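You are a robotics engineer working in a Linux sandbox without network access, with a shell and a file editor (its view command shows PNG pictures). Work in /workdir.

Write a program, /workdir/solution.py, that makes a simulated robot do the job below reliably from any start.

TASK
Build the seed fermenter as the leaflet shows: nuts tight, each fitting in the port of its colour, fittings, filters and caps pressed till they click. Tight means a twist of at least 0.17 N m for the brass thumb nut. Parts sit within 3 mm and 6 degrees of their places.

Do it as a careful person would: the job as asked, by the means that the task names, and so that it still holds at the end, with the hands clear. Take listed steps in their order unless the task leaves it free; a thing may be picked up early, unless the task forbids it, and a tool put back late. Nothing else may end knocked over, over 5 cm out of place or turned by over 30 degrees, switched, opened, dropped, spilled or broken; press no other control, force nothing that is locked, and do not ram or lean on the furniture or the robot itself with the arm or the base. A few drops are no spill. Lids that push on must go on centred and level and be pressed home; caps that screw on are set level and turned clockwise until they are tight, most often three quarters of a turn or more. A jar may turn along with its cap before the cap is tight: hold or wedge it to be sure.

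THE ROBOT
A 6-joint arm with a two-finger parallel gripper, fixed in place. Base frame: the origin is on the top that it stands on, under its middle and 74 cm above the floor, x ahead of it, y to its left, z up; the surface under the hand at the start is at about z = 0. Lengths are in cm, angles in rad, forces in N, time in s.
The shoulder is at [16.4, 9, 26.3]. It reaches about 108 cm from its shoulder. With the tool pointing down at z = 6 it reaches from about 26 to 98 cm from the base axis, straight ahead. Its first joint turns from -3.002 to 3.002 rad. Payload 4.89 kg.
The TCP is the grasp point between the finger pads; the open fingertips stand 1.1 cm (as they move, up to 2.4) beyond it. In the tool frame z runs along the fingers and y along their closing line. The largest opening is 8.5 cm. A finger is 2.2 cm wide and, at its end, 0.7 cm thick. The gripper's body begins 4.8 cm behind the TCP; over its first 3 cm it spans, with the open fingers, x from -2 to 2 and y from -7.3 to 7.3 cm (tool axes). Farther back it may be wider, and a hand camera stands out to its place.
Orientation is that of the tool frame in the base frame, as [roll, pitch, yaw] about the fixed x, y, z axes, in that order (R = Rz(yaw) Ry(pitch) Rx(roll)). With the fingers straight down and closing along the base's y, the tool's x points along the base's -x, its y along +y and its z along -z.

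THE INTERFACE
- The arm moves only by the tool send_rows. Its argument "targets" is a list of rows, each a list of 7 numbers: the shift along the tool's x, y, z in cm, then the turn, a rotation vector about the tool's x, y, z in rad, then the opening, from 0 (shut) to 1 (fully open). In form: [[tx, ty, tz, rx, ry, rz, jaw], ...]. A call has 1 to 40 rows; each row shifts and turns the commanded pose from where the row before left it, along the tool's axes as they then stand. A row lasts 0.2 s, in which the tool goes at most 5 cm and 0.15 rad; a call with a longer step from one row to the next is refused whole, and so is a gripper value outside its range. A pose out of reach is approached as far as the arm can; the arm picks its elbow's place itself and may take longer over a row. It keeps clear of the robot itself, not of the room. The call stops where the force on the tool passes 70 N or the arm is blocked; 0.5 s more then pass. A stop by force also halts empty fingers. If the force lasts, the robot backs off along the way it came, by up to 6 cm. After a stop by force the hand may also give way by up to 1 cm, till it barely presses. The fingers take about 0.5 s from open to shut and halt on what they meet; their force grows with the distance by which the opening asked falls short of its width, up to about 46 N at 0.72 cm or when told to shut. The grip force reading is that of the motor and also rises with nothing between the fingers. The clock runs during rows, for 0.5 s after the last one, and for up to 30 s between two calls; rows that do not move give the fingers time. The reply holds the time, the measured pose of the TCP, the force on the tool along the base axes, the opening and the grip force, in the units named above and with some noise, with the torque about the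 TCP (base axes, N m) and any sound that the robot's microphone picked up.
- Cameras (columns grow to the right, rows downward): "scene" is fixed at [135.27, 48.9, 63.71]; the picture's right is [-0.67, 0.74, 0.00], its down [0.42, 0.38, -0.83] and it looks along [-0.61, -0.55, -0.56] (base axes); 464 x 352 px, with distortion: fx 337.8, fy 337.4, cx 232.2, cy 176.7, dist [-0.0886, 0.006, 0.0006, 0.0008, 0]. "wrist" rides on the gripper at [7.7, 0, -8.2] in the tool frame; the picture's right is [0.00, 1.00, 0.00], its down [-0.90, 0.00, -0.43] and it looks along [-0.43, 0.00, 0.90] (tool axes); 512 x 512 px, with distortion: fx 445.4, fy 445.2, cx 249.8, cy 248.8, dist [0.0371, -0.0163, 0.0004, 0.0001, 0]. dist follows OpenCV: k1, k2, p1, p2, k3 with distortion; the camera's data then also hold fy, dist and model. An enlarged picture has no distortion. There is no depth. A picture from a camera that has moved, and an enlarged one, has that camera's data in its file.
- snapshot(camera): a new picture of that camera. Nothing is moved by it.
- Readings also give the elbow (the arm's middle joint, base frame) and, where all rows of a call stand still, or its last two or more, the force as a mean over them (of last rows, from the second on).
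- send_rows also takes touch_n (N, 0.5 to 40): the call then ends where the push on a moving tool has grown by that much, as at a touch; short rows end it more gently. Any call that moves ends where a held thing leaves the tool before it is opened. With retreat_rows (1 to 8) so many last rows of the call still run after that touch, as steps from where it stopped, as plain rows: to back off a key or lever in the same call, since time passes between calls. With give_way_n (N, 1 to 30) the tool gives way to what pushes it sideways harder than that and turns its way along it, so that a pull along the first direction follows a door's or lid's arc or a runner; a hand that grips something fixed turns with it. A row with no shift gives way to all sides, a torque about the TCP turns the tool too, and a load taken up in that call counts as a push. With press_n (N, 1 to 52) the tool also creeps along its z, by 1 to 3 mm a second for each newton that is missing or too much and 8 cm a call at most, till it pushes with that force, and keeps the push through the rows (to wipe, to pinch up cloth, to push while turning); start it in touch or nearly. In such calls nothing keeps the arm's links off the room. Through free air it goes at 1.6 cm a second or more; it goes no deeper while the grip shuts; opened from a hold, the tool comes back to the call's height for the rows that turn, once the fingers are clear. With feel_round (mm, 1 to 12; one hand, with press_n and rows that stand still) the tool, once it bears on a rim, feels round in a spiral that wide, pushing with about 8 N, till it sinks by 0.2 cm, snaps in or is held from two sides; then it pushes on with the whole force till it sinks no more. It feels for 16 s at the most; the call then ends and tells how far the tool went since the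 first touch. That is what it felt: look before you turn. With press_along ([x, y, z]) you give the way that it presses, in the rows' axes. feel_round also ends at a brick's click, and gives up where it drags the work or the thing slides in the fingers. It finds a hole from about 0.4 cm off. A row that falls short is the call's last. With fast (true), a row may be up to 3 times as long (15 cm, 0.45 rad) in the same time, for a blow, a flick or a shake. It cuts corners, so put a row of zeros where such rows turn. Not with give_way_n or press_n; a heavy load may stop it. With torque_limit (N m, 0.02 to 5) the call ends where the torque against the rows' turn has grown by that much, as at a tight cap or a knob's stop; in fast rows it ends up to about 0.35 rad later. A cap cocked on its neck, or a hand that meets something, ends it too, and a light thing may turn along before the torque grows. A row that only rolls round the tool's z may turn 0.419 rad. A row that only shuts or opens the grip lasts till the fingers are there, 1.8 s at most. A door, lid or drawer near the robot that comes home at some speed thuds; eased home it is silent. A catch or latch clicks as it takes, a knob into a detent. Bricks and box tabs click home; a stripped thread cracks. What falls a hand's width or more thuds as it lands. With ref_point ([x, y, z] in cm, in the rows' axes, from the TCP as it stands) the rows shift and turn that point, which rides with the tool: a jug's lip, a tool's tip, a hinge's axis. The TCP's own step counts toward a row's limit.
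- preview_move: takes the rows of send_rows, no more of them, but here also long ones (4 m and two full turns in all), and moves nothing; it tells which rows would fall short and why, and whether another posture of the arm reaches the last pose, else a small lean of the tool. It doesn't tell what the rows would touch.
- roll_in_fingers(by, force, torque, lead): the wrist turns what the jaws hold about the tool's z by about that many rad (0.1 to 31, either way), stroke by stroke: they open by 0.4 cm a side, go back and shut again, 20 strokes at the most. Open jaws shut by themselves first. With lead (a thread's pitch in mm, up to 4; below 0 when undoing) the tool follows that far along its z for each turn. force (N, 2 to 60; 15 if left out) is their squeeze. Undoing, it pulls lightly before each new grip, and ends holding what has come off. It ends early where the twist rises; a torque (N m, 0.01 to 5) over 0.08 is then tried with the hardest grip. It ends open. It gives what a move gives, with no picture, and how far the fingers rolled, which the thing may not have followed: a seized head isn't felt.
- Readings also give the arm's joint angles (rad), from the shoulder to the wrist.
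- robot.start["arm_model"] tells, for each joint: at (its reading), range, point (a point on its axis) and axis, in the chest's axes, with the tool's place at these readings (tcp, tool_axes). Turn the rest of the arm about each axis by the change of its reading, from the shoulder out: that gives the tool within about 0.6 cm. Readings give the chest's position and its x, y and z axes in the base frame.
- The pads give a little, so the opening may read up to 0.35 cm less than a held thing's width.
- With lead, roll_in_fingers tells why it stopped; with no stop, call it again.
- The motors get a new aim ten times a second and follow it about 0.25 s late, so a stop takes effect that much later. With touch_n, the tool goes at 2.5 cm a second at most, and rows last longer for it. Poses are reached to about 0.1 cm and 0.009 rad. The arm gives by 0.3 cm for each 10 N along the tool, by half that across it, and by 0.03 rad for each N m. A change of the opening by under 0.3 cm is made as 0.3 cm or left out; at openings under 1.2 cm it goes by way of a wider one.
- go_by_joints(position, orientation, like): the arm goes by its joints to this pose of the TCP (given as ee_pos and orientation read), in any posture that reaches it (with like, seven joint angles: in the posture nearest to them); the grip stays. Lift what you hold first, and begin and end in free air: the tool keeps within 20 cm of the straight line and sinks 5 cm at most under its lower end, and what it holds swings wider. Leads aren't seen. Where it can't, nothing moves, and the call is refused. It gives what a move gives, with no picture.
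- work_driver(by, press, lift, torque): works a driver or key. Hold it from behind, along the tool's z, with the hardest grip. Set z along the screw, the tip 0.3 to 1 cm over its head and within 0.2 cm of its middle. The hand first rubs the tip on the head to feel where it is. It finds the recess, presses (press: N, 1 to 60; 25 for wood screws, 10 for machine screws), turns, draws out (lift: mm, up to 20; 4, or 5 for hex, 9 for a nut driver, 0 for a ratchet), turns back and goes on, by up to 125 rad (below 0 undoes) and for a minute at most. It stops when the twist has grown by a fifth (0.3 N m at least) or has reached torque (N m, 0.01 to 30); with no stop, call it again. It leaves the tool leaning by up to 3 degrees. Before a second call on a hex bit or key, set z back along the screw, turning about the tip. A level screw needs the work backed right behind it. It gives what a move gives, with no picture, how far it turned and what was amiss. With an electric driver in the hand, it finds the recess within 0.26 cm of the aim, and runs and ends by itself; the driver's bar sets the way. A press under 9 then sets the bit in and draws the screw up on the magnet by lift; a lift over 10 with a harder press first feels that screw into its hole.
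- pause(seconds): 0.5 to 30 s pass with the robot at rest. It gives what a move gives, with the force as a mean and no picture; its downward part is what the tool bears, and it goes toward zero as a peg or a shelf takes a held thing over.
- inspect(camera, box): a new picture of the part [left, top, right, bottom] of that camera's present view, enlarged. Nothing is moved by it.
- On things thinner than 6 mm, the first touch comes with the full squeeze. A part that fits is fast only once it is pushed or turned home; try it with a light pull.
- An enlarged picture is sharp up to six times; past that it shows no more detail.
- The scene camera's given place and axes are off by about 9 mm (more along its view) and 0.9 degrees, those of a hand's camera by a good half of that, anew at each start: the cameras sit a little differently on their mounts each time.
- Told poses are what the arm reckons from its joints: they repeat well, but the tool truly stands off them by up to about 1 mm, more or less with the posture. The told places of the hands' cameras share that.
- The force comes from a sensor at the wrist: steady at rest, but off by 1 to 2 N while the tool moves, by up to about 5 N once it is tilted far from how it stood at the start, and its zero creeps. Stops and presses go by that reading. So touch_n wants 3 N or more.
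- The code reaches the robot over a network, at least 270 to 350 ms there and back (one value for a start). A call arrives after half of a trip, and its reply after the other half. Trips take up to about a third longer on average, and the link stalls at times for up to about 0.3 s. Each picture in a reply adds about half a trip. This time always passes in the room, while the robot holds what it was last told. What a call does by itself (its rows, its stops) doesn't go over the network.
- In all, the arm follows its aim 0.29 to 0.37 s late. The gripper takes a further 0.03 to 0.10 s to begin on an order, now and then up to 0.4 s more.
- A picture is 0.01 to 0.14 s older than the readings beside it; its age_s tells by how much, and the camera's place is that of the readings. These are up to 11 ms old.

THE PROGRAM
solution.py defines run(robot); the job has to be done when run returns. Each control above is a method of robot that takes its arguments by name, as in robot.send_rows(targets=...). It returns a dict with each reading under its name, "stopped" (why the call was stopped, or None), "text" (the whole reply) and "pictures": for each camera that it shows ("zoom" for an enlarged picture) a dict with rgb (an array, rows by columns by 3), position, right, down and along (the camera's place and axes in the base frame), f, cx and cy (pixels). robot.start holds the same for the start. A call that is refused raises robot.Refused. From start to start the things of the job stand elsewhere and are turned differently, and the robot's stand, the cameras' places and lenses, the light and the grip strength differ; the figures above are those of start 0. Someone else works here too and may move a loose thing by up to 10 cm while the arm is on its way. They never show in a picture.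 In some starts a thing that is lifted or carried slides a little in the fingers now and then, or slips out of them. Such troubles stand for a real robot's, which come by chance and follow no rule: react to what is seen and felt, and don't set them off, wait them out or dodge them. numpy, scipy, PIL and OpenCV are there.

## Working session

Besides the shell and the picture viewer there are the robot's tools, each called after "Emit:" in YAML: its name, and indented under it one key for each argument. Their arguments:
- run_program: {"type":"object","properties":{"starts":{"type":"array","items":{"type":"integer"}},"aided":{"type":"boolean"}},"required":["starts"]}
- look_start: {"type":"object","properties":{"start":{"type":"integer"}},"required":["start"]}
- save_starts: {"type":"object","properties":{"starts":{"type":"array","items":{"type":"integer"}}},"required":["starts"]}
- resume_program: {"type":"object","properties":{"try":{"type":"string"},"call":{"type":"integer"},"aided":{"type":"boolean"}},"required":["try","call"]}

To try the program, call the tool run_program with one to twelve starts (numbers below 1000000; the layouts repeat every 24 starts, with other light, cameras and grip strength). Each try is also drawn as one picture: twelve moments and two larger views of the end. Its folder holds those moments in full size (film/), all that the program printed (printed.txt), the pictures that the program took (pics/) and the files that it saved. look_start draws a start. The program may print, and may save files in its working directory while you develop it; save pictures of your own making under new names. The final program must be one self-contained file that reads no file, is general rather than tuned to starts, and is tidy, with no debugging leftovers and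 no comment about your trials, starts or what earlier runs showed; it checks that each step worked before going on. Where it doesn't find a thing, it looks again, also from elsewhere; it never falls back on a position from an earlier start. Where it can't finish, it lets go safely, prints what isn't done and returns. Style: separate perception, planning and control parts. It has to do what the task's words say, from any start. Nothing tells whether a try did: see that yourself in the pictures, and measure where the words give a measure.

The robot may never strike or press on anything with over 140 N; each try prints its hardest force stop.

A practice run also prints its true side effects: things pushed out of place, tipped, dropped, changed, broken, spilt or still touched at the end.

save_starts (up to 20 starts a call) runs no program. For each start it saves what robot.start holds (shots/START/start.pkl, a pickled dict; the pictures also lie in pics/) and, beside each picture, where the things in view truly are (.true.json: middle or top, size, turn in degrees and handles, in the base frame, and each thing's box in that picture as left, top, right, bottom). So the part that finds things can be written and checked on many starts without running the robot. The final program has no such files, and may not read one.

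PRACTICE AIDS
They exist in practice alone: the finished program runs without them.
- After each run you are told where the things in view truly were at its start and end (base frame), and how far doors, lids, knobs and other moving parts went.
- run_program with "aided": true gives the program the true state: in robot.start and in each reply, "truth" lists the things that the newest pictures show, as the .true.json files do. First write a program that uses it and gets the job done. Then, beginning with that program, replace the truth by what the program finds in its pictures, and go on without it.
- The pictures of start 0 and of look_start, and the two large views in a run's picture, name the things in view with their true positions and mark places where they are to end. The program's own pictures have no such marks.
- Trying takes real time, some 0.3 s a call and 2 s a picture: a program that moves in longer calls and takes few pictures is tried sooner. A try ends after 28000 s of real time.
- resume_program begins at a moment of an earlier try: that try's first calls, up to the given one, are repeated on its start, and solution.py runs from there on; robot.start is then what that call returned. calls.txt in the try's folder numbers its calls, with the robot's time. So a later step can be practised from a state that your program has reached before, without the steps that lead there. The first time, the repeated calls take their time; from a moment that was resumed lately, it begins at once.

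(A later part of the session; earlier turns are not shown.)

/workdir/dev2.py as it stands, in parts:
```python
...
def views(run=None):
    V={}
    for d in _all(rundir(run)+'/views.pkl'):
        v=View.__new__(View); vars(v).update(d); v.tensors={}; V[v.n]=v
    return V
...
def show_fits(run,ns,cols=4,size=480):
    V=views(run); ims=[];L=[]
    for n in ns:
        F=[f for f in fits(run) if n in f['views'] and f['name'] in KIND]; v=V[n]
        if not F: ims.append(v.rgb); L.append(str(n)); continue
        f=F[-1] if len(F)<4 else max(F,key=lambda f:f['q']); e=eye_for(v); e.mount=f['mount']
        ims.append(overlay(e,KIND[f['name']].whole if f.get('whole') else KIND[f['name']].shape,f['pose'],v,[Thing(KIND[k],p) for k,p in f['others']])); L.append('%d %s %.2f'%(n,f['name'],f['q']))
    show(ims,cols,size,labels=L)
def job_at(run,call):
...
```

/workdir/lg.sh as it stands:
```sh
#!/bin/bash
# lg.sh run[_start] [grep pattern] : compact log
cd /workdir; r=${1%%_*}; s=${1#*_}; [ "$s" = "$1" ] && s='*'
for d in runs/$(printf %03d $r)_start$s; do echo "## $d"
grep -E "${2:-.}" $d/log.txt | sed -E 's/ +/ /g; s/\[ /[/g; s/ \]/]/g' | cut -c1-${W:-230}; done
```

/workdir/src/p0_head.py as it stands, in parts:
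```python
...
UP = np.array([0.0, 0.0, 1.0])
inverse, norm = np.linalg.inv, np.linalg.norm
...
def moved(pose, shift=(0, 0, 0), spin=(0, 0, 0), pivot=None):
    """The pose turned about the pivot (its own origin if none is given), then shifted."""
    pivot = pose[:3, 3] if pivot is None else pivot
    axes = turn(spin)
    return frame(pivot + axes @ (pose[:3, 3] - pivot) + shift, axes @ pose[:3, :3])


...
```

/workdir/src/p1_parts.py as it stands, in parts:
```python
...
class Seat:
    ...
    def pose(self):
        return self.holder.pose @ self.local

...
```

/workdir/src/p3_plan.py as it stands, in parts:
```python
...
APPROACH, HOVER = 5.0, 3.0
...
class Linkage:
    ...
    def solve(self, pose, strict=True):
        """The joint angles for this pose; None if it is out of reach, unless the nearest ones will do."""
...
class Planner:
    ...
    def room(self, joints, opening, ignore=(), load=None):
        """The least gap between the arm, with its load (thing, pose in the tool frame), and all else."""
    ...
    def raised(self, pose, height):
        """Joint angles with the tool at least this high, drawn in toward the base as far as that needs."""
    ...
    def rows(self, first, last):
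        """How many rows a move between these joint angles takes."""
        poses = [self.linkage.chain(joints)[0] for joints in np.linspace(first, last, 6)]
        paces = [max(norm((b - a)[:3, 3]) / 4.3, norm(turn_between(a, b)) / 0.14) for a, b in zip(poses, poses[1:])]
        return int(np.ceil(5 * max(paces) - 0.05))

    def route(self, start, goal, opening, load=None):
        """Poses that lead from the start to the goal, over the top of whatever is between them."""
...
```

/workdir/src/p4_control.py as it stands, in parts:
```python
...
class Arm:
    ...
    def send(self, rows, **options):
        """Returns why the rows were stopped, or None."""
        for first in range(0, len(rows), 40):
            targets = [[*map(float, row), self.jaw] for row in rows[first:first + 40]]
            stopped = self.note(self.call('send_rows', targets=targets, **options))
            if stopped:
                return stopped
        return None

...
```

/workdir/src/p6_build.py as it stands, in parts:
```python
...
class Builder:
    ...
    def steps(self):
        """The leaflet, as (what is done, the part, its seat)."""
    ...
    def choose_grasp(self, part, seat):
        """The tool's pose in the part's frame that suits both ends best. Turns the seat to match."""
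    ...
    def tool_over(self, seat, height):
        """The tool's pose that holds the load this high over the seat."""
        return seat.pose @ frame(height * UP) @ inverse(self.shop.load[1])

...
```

View /workdir/v/a.png

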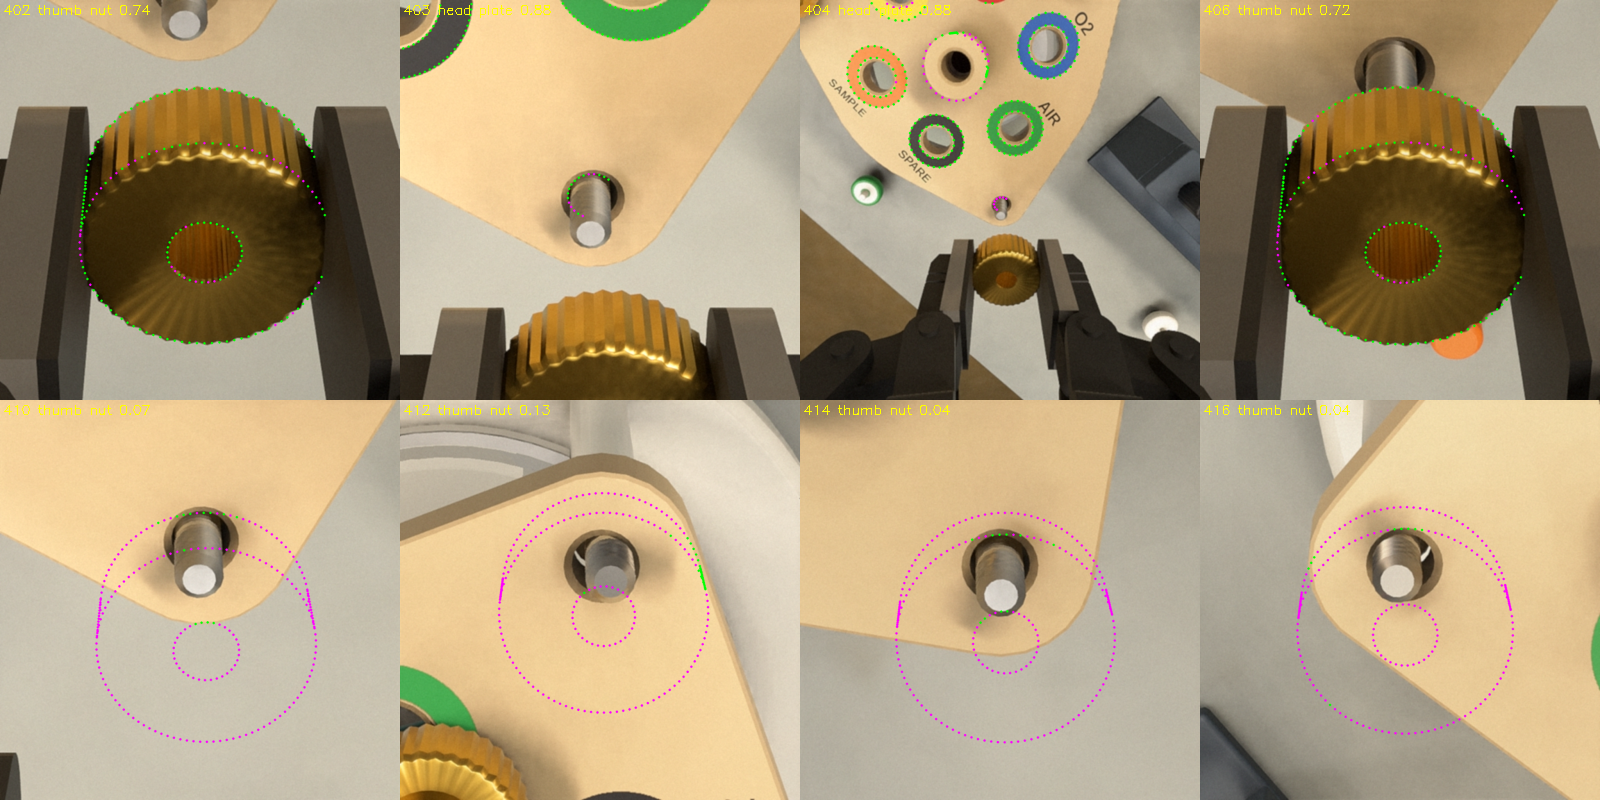

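```bash
cd /workdir && for s in 0 1 2 3 4; do echo "-- $s"; grep -A4 "lower to 0.60" runs/023_start$s/log.txt | grep -E "lower to 0.60|gauge" | sed -E 's/ +/ /g' | cut -c1-90 | paste -sd' ' | sed -E 's/\[[0-9]+\|[0-9]+\]//g; s/lower to 0.60//g; s/gauge thumb nut//g' | cut -c1-420; done; W=190 ./lg.sh 23_3 "CHECK|lower|gauge|press_n|snap" | awk -F'[[|]' '$2>=440' | sed -E 's/send_rows//; s/T \[[^]]*\]//; s/real [0-9]+s//' | cut -c1-150
```

```text
-- 0
  got 0.55   0.51 [([71.0, -7.9, 15.4], [14.6, 16.3], 0)]   got 0.62   0.47 [([78.3, 0.6, 15.4], [14.6, 16.3], 0)]   got 0.57   0.44 [([66.4, 2.2, 15.4], [14.6, 16.3], 0)]
-- 1
  got 0.56   0.51 [([71.5, -14.2, 15.4], [14.6, 16.3], 0)]   got 0.56   0.59 [([76.9, -4.5, 15.4], [14.6, 16.3], 0)]   got 0.53   0.64 [([65.0, -5.2, 15.4], [14.6, 16.3], 0)]
-- 2
  got 0.54   0.44 [([69.6, -6.6, 15.4], [14.6, 16.3], 0)]   got 0.57   0.38 [([77.8, 0.9, 15.4], [14.6, 16.3], 0)]   got 1.01   got 1.04   got 1.06   got 1.13   got 1.14
-- 3
  got 0.57   0.54 [([72.0, -10.1, 15.4], [14.6, 16.3], 0)]   got 0.53   0.54 [([79.7, -2.1, 15.4], [14.6, 16.3], 0)]   got 0.63   0.58 [([67.9, 0.2, 15.4], [14.6, 16.3], 0)]
-- 4
  got 0.55   0.53 [([71.0, -8.8, 15.4], [14.6, 16.3], 0)]   got 0.82   got 0.82
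[452|1394] lower to 0.10 got 0.96
[453|1425]  2 [0. 0. 0.] {'press_n': 8, 'feel_round': 3} -> z 17.63 F [-0.44, 1.32, 7.2]  o 1.67 g 48.9 stopped in row 2: it sank and bears again, or 
[454|1445]  2 [0. 0. 0.] {'press_n': 8, 'feel_round': 3} -> z 17.61 F [-0.15, 0.89, 7.39]  o 1.67 g 48.6 stopped in row 2: it sank and bears again, or
[455|1492]  2 [0. 0. 0.] {'press_n': 8, 'feel_round': 3} -> z 17.65 F [-0.11, 0.85, 6.52]  o 1.67 g 49.0 ['the tool went since the first touch: [-0.14
[461|1510]  1 [-0.04 0.07 0.25] {} -> z 17.03 F [1.2, 1.4, 20.5]  o 1.67 g 48.9 ['heard: snap']
[467|1520] gauge blanking bung -0.51 [([71.9, -0.3, 14.6], [12.7, 16.5], 3)]
[468|1520] gauge blanking bung -0.50 [([71.9, -0.3, 14.6], [12.7, 16.5], 3)]
[468|1520] == CHECKPOINT 15 click_in acidity probe  t 885.8
[484|1539] lower to 7.30 got 7.25
[485|1547] lower to 0.10 got 0.18
[489|1558]  1 [0.01 -0.05 0.25] {} -> z 17.62 F [-4.3, -1.8, 18.0]  o 1.67 g 49.0 ['heard: snap']
[493|1564] gauge acidity probe 0.06 [([74.3, -6.9, 11.9], [5.8, 17.9], 0)]
[494|1565] gauge acidity probe 0.05 [([74.3, -6.9, 11.9], [5.8, 17.9], 0)]
[494|1565] == CHECKPOINT 16 click_in oxygen probe  t 928.7
[514|1586] lower to 7.30 got 7.30
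[515|1594] lower to 0.10 got 0.10
[519|1605]  1 [-0.04 -0.01 0.25] {} -> z 17.67 F [-4.7, 0.4, 16.4]  o 1.67 g 48.8 ['heard: snap']
[523|1611] gauge oxygen probe 0.02 [([70.9, -6.2, 11.9], [5.8, 17.9], 0)]
[524|1612] gauge oxygen probe 0.01 [([70.9, -6.2, 11.9], [5.8, 17.9], 0)]
[524|1612] == CHECKPOINT 17 click_in temperature sensor  t 972.8
[540|1629] lower to 7.10 got 7.07
[541|1633] lower to 0.10 got 0.87
[542|1648]  2 [0. 0. 0.] {'press_n': 8, 'feel_round': 3} -> z 17.36 F [-1.12, -0.39, 6.68]  o 1.67 g 48.6 stopped in row 2: it sank and bears again, o
[547|1662]  1 [-0.06 -0.01 0.25] {} -> z 17.24 F [-2.5, 2.6, 22.6]  o 1.67 g 48.7 ['heard: snap']
[551|1669] gauge temperature sensor 0.03 [([76.6, -4.2, 11.8], [6.0, 17.5], 0)]
[552|1670] gauge temperature sensor 0.03 [([76.6, -4.2, 11.8], [6.0, 17.5], 0)]
[552|1670] == CHECKPOINT 18 click_in air sparger  t 1021.1
[568|1690] lower to 7.50 got 7.53
[569|1694] lower to 0.10 got 0.12
[574|1709]  1 [0.03 -0.04 0.25] {} -> z 18.73 F [-1.7, 2.3, 23.8]  o 1.67 g 48.6 ['heard: snap']
[578|1716] gauge air sparger -0.01 [([69.7, -3.0, 12.3], [5.6, 19.0], 0)]
[579|1717] gauge air sparger -0.02 [([69.7, -3.0, 12.3], [5.6, 19.0], 0)]
[579|1717] == CHECKPOINT 19 click_in sample pipe  t 1067.1
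[597|1739] lower to 7.50 got 7.49
[598|1744] lower to 0.10 got 0.14
[604|1764]  1 [0.06 0.04 0.25] {} -> z 17.74 F [-0.7, 2.2, 27.4]  o 1.67 g 48.5 ['heard: snap']
[608|1772] gauge sample pipe 0.03 [([75.4, -0.9, 11.8], [5.6, 18.0], 0)]
[609|1773] gauge sample pipe 0.02 [([75.4, -0.9, 11.8], [5.6, 18.0], 0)]
[609|1773] == CHECKPOINT 20 click_in condenser  t 1113.2
[627|1796] lower to 0.10 got 0.16
[632|1814]  1 [0.01 0.02 0.25] {} -> z 20.76 F [-1.8, 1.9, 24.4]  o 2.18 g 48.8 ['heard: snap']
[636|1823] gauge condenser 0.02 
[637|1824] gauge condenser 0.02 
[637|1824] == CHECKPOINT 21 click_in sample cap  t 1152.4
[653|1848] lower to 0.10 got 0.91
[654|1861]  2 [0. 0. 0.] {'press_n': 8, 'feel_round': 3} -> z 20.13 F [-1.47, -0.7, 6.25]  o 1.36 g 48.7 stopped in row 2: it sank and bears again, or
[659|1881]  1 [0.05 0.02 0.25] {} -> z 20.00 F [-3.6, 0.1, 22.8]  o 1.36 g 49.4 ['heard: snap']
[663|1891] gauge sample cap -0.02 
[664|1892] gauge sample cap -0.01 
[664|1892] == CHECKPOINT 22 click_in inlet filter  t 1190.7
[682|1917] lower to 0.10 got 0.13
[688|1940]  1 [0.02 0.01 0.25] {} -> z 21.33 F [-1.7, 0.6, 27.9]  o 2.58 g 48.7 ['heard: snap']
[692|1949] gauge inlet filter 0.01 
[693|1950] gauge inlet filter 0.01 
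[693|1950] == CHECKPOINT 23 click_in exhaust filter  t 1228.9
[709|1971] lower to 0.10 got 0.12
[713|1985]  1 [0.02 0. 0.25] {} -> z 24.07 F [-2.5, 0.0, 19.4]  o 3.4 g 49.2 ['heard: snap']
[717|1996] gauge exhaust filter 0.04 
[718|1997] gauge exhaust filter 0.04 
```

```bash
cd /workdir && W=190 ./lg.sh 23_3 | awk -F'[[|]' '$2>=432 && $2<=468' | sed -E 's/send_rows//; s/T \[[^]]*\]//; s/real [0-9]+s//' | cut -c1-150; W=190 ./lg.sh 23_0 "bung|lower" | awk -F'[[|]' '$2>=432' | cut -c1-140;  python3 - <<'E'
from dev2 import *
V=views((23,3)); 
show_fits((23,3),[n for n in V if 436<n<468][:10],5,380)
E
```

```text
[432|1326]  16 [0. 0. 0.1] {'torque_limit': 0.08} -> z 17.02 F [0.7, -0.1, 0.0]  o 2.35 g 16.5 stopped in row 4: the torque grew by the amount asked; 
[434|1358] roll_in_fingers 1 [0 0 0] {'by': 6.0, 'force': 15, 'torque': 0.25, 'lead': 1.0} -> z 17.01 F [0.66, -0.29, 0.2]  o 3.54 g 0.0 the twist at 
[436|1359] fit thumb nut [436] q 0.77 d [0.04 0.024 -0.024 -0.022 0.01 0.] at [79.622 -2.157 14. -0.024 0.172 -0.769]
[436|1359] gauge thumb nut -0.04 [([79.7, -2.0, 14.8], [14.0, 15.7], 0)]
[436|1359] == CHECKPOINT 14 click_in blanking bung  t 813.1
[436|1360] grasp blanking bung yaw 100 tilt 0 1.0s
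[439|1364] fit blanking bung [439] q 0.81 d [-0.027 0.061 -0.058 0. 0. 0.] at [52.474 -6.372 9.131 0. 0. 0.]
[441|1366]  7 [0.06 0.09 2.43] {'touch_n': 6} -> z 12.24 F [0.0, -0.4, 0.3]  o 2.92 g 0.1 
[442|1367] fit blanking bung [442] q 0.77 d [-0.013 0.004 0.028 0. 0. 0.] at [52.461 -6.368 9.159 0. 0. 0.]
[442|1367] fit blanking bung [439, 442] q 0.76 d [0.007 -0.02 0.014 0. 0. 0.] at [52.468 -6.388 9.173 0. 0. 0.]
[445|1371] fit blanking bung [445] q 0.47 d [-0.008 0.02 -0.006 0.134 0.043 0.] at [52.508 -6.367 11.848 -0.141 -0.044 0.012]
[445|1371] fit blanking bung [445] q 0.70 d [-0.07 0.085 -0.118 -0.578 0.044 -0.001] at [52.447 -6.303 11.736 0.572 -0.045 0.011]
[447|1375] fit blanking bung [447] q 0.79 d [-0.001 -0.005 0.005 0.079 0.059 0.001] at [72.038 -0.522 18.176 -0.136 0.075 14.088]
[449|1379] fit head plate [449] q 0.88 d [0.036 0.008 0.019 -0. -0. -0.103] at [73.224 -3.795 12.839 -0.047 0.183 169.128]
[449|1379] fit head plate [448, 449] q 0.90 d [-0.007 0.001 0.014 0. -0. 0.073] at [73.217 -3.793 12.853 -0.047 0.182 169.201]
[451|1387] fit blanking bung [451] q 0.77 d [0.004 -0.005 0.005 -0.045 -0.008 -0.] at [71.998 -0.51 15.871 -0.079 0.068 14.095]
[452|1394]  9 [0.02 -0.05 1.72] {'touch_n': 6} -> z 18.21 F [0.4, 1.0, 0.8]  o 1.67 g 49.3 stopped in row 7: the force on the tool changed by as much 
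[452|1394] lower to 0.10 got 0.96
[453|1425]  2 [0. 0. 0.] {'press_n': 8, 'feel_round': 3} -> z 17.63 F [-0.44, 1.32, 7.2]  o 1.67 g 48.9 stopped in row 2: it sank and bears again, or 
[454|1445]  2 [0. 0. 0.] {'press_n': 8, 'feel_round': 3} -> z 17.61 F [-0.15, 0.89, 7.39]  o 1.67 g 48.6 stopped in row 2: it sank and bears again, or
[455|1492]  2 [0. 0. 0.] {'press_n': 8, 'feel_round': 3} -> z 17.65 F [-0.11, 0.85, 6.52]  o 1.67 g 49.0 ['the tool went since the first touch: [-0.14
[456|1495]  1 [0.01 -0.13 0.26] {} -> z 17.65 F [5.0, 3.1, 7.5]  o 1.67 g 48.3 
[457|1498]  1 [-0.02 -0.07 0.25] {} -> z 17.59 F [1.4, 1.4, 11.6]  o 1.67 g 48.5 
[458|1501]  1 [-0.02 -0.01 0.25] {} -> z 17.54 F [0.4, 1.8, 15.6]  o 1.67 g 48.6 
[459|1504]  1 [-0.03 0. 0.25] {} -> z 17.48 F [-0.9, 2.0, 19.8]  o 1.67 g 48.6 
[460|1507]  1 [-0.04 0.02 0.25] {} -> z 17.40 F [-4.4, 0.7, 23.9]  o 1.67 g 49.3 
[461|1510]  1 [-0.04 0.07 0.25] {} -> z 17.03 F [1.2, 1.4, 20.5]  o 1.67 g 48.9 ['heard: snap']
[465|1517] fit blanking bung [465] q 0.23 d [-0.021 -0.008 0.474 0.001 -0.004 -0.] at [72.041 -0.497 14.311 -0.048 0.187 14.201]
[467|1519] fit blanking bung [467] q 0.78 d [-0.006 -0.024 -0.295 0.012 -0.003 0.] at [72.057 -0.513 13.541 -0.059 0.185 14.201]
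[467|1520] gauge blanking bung -0.51 [([71.9, -0.3, 14.6], [12.7, 16.5], 3)]
[468|1520] fit blanking bung [468] q 0.76 d [-0.005 -0.017 0.009 0.01 -0.003 -0.] at [72.059 -0.506 13.55 -0.057 0.185 14.201]
[468|1520] gauge blanking bung -0.50 [([71.9, -0.3, 14.6], [12.7, 16.5], 3)]
[468|1520] == CHECKPOINT 15 click_in acidity probe  t 885.8
[468|1520] grasp acidity probe yaw -130 tilt 0 0.4s
[482|1232] == CHECKPOINT 14 click_in blanking bung real 1232s t 915.7
[482|1232] grasp blanking bung yaw 110 tilt 0 0.9s
[485|1236] fit blanking bung [485] q 0.79 d [-0.009 0.04 -0.003 0. 0. 0.] at [60.993 -22.974 9.165 0. 0. 0.]
[488|1239] fit blanking bung [488] q 0.75 d [-0.017 0.02 0.032 0. 0. 0.] at [60.976 -22.954 9.197 0. 0. 0.]
[488|1239] fit blanking bung [485, 488] q 0.72 d [0.012 -0.026 0.019 0. 0. 0.] at [60.988 -22.98 9.216 0. 0. 0.]
[491|1243] fit blanking bung [491] q 0.65 d [-0.006 0.065 -0.054 0.059 -0.037 0.] at [60.957 -22.877 11.869 -0.046 0.064 0.]
[493|1248] fit blanking bung [493] q 0.78 d [-0.01 0.026 -0.034 0.092 0.079 -0.] at [70.718 1.651 18.3 -0.001 -0.039 27.02]
[497|1261] fit blanking bung [497] q 0.83 d [-0.008 0.01 -0.022 -0.194 -0.204 0.001] at [70.708 1.65 15.758 0.212 0.144 27.001]
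[498|1270] lower to 0.10 got 0.70
[508|1343] fit blanking bung [508] q 0.39 d [-0.016 -0.013 0.164 0.002 -0.002 0.] at [70.747 1.625 14.099 0.113 0.04 26.863]
[508|1343] gauge blanking bung 0.08 [([70.6, 1.8, 14.6], [12.7, 16.5], 2)]
[509|1343] fit blanking bung [509] q 0.37 d [-0.014 -0.012 -0.007 0.003 -0.003 -0.] at [70.749 1.626 14.093 0.113 0.04 26.863]
[509|1343] gauge blanking bung 0.08 [([70.6, 1.8, 14.6], [12.7, 16.5], 2)]
[529|1371] lower to 7.30 got 7.30
[530|1379] lower to 0.10 got 0.03
[586|1451] TRUTH [('fermenter vessel', [71.9, -1.4, 7.5]), ('steel turbine', [71.9, -1.4, 5.2]), ('white spacer sleeve', [71.9, -1.4, 7.4]),
```

View /workdir/v/a.png

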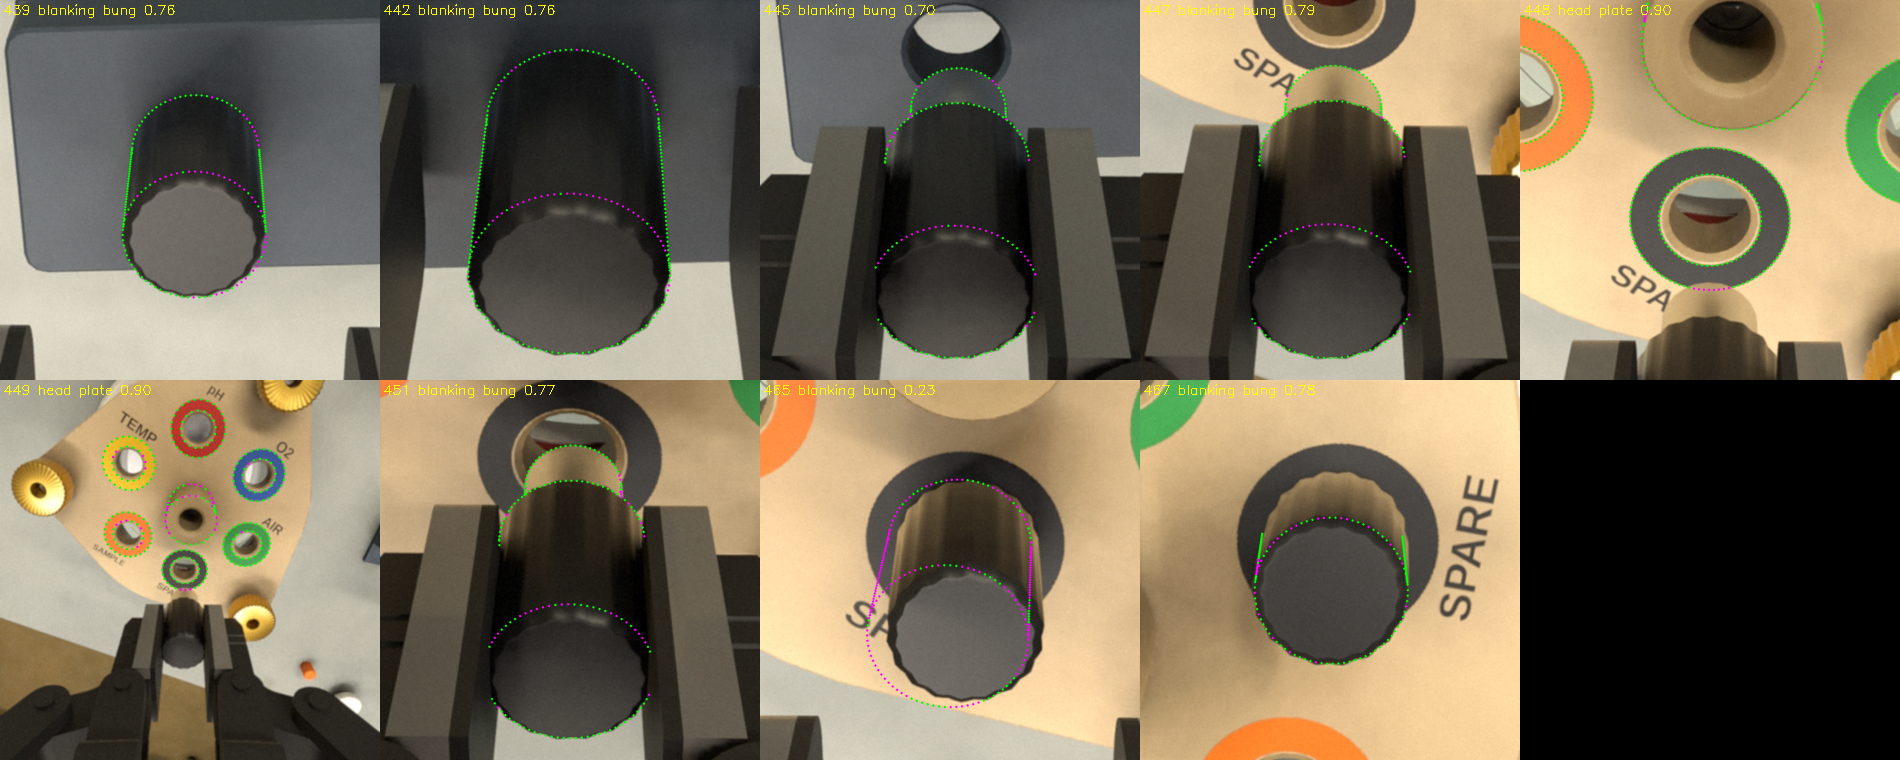

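```bash
cd /workdir && python3 - <<'E'
from dev2 import *
j=job_at((23,5),178); sh=j.shop; P=j.planner
st=j.steps(); _,part,seat=st[6]
g=j.choose_grasp(part,seat)
print(part.pose[:3,3], seat.pose[:3,3])
load=(part,inverse(g)); sh.load=load
start=moved(part.pose@g,2.5*UP); goal=j.tool_over(seat,seat.entry+HOVER)
print(start[:3,3],goal[:3,3])
for h in range(0,24,2):
    jt=P.linkage.solve(moved(start,h*UP)); print(h, '%.2f'%P.room(jt,2.3,load=load),end=' | ')
print(P.room(P.linkage.solve(goal),2.3,load=load))
E
```

```text
[63.431  6.975  0.025] [ 69.308 -11.68   14.045]
[63.431  6.975  5.441] [ 69.321 -11.676  21.011]
0 1.80 | 2 1.69 | 4 2.31 | 6 3.07 | 8 3.76 | 10 4.95 | 12 5.42 | 14 6.17 | 16 7.38 | 18 8.75 | 20 10.24 | 22 24.53 | 3.17242426924511
```

```bash
cd /workdir && python3 - <<'E'
from dev2 import *
j=job_at((23,5),178); sh=j.shop; P=j.planner
st=j.steps(); _,part,seat=st[6]
g=j.choose_grasp(part,seat)
load=(part,inverse(g)); sh.load=load
start=moved(part.pose@g,2.5*UP); goal=j.tool_over(seat,seat.entry+HOVER)
try: print(len(P.route(start,goal,2.3,load)))
except Trouble as t: print(t)
first,last=P.linkage.solve(start),P.linkage.solve(goal)
print(first,last)
for height in (22,28,40):
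    corners=[first,P.raised(start,height),P.raised(goal,height),last]
    path=[jj for a,b in zip(corners,corners[1:]) for jj in np.linspace(a,b,2*P.rows(a,b)+1)[1:]]
    print(np.array([P.room(jj,2.3,load=load) for jj in path]).round(1))
E
```

```text
10
[-0.113  0.589  1.936  2.525  1.571  0.323] [-0.391  0.459  1.623  2.08   1.572  0.344]
[1.5 2.  2.8 3.5 4.9 5.3 6.3 7.8 6.5 5.4 4.6 4.3 3.6 3.  2.9 3.  3.7 4.1 3.7 3.2]
[ 1.4  1.6  2.4  3.   3.9  4.8  5.2  6.2  7.6  9.1 10.7 25.1 25.1 10.8 10.4  9.8  9.2  9.   8.9  8.9  9.2  9.8  8.3  6.6  4.8  3.2]
[ 1.2  1.2  2.   2.5  3.4  4.5  4.7  5.6  7.   8.6 10.3 24.9 26.9 29.  30.8 30.8 30.9 31.  29.6 28.2 26.8 25.3 23.9 22.4 20.8 19.3 17.7 16.1 16.  15.9 15.8 15.8 15.7 10.3  8.6  6.7  4.9  3.2]
```

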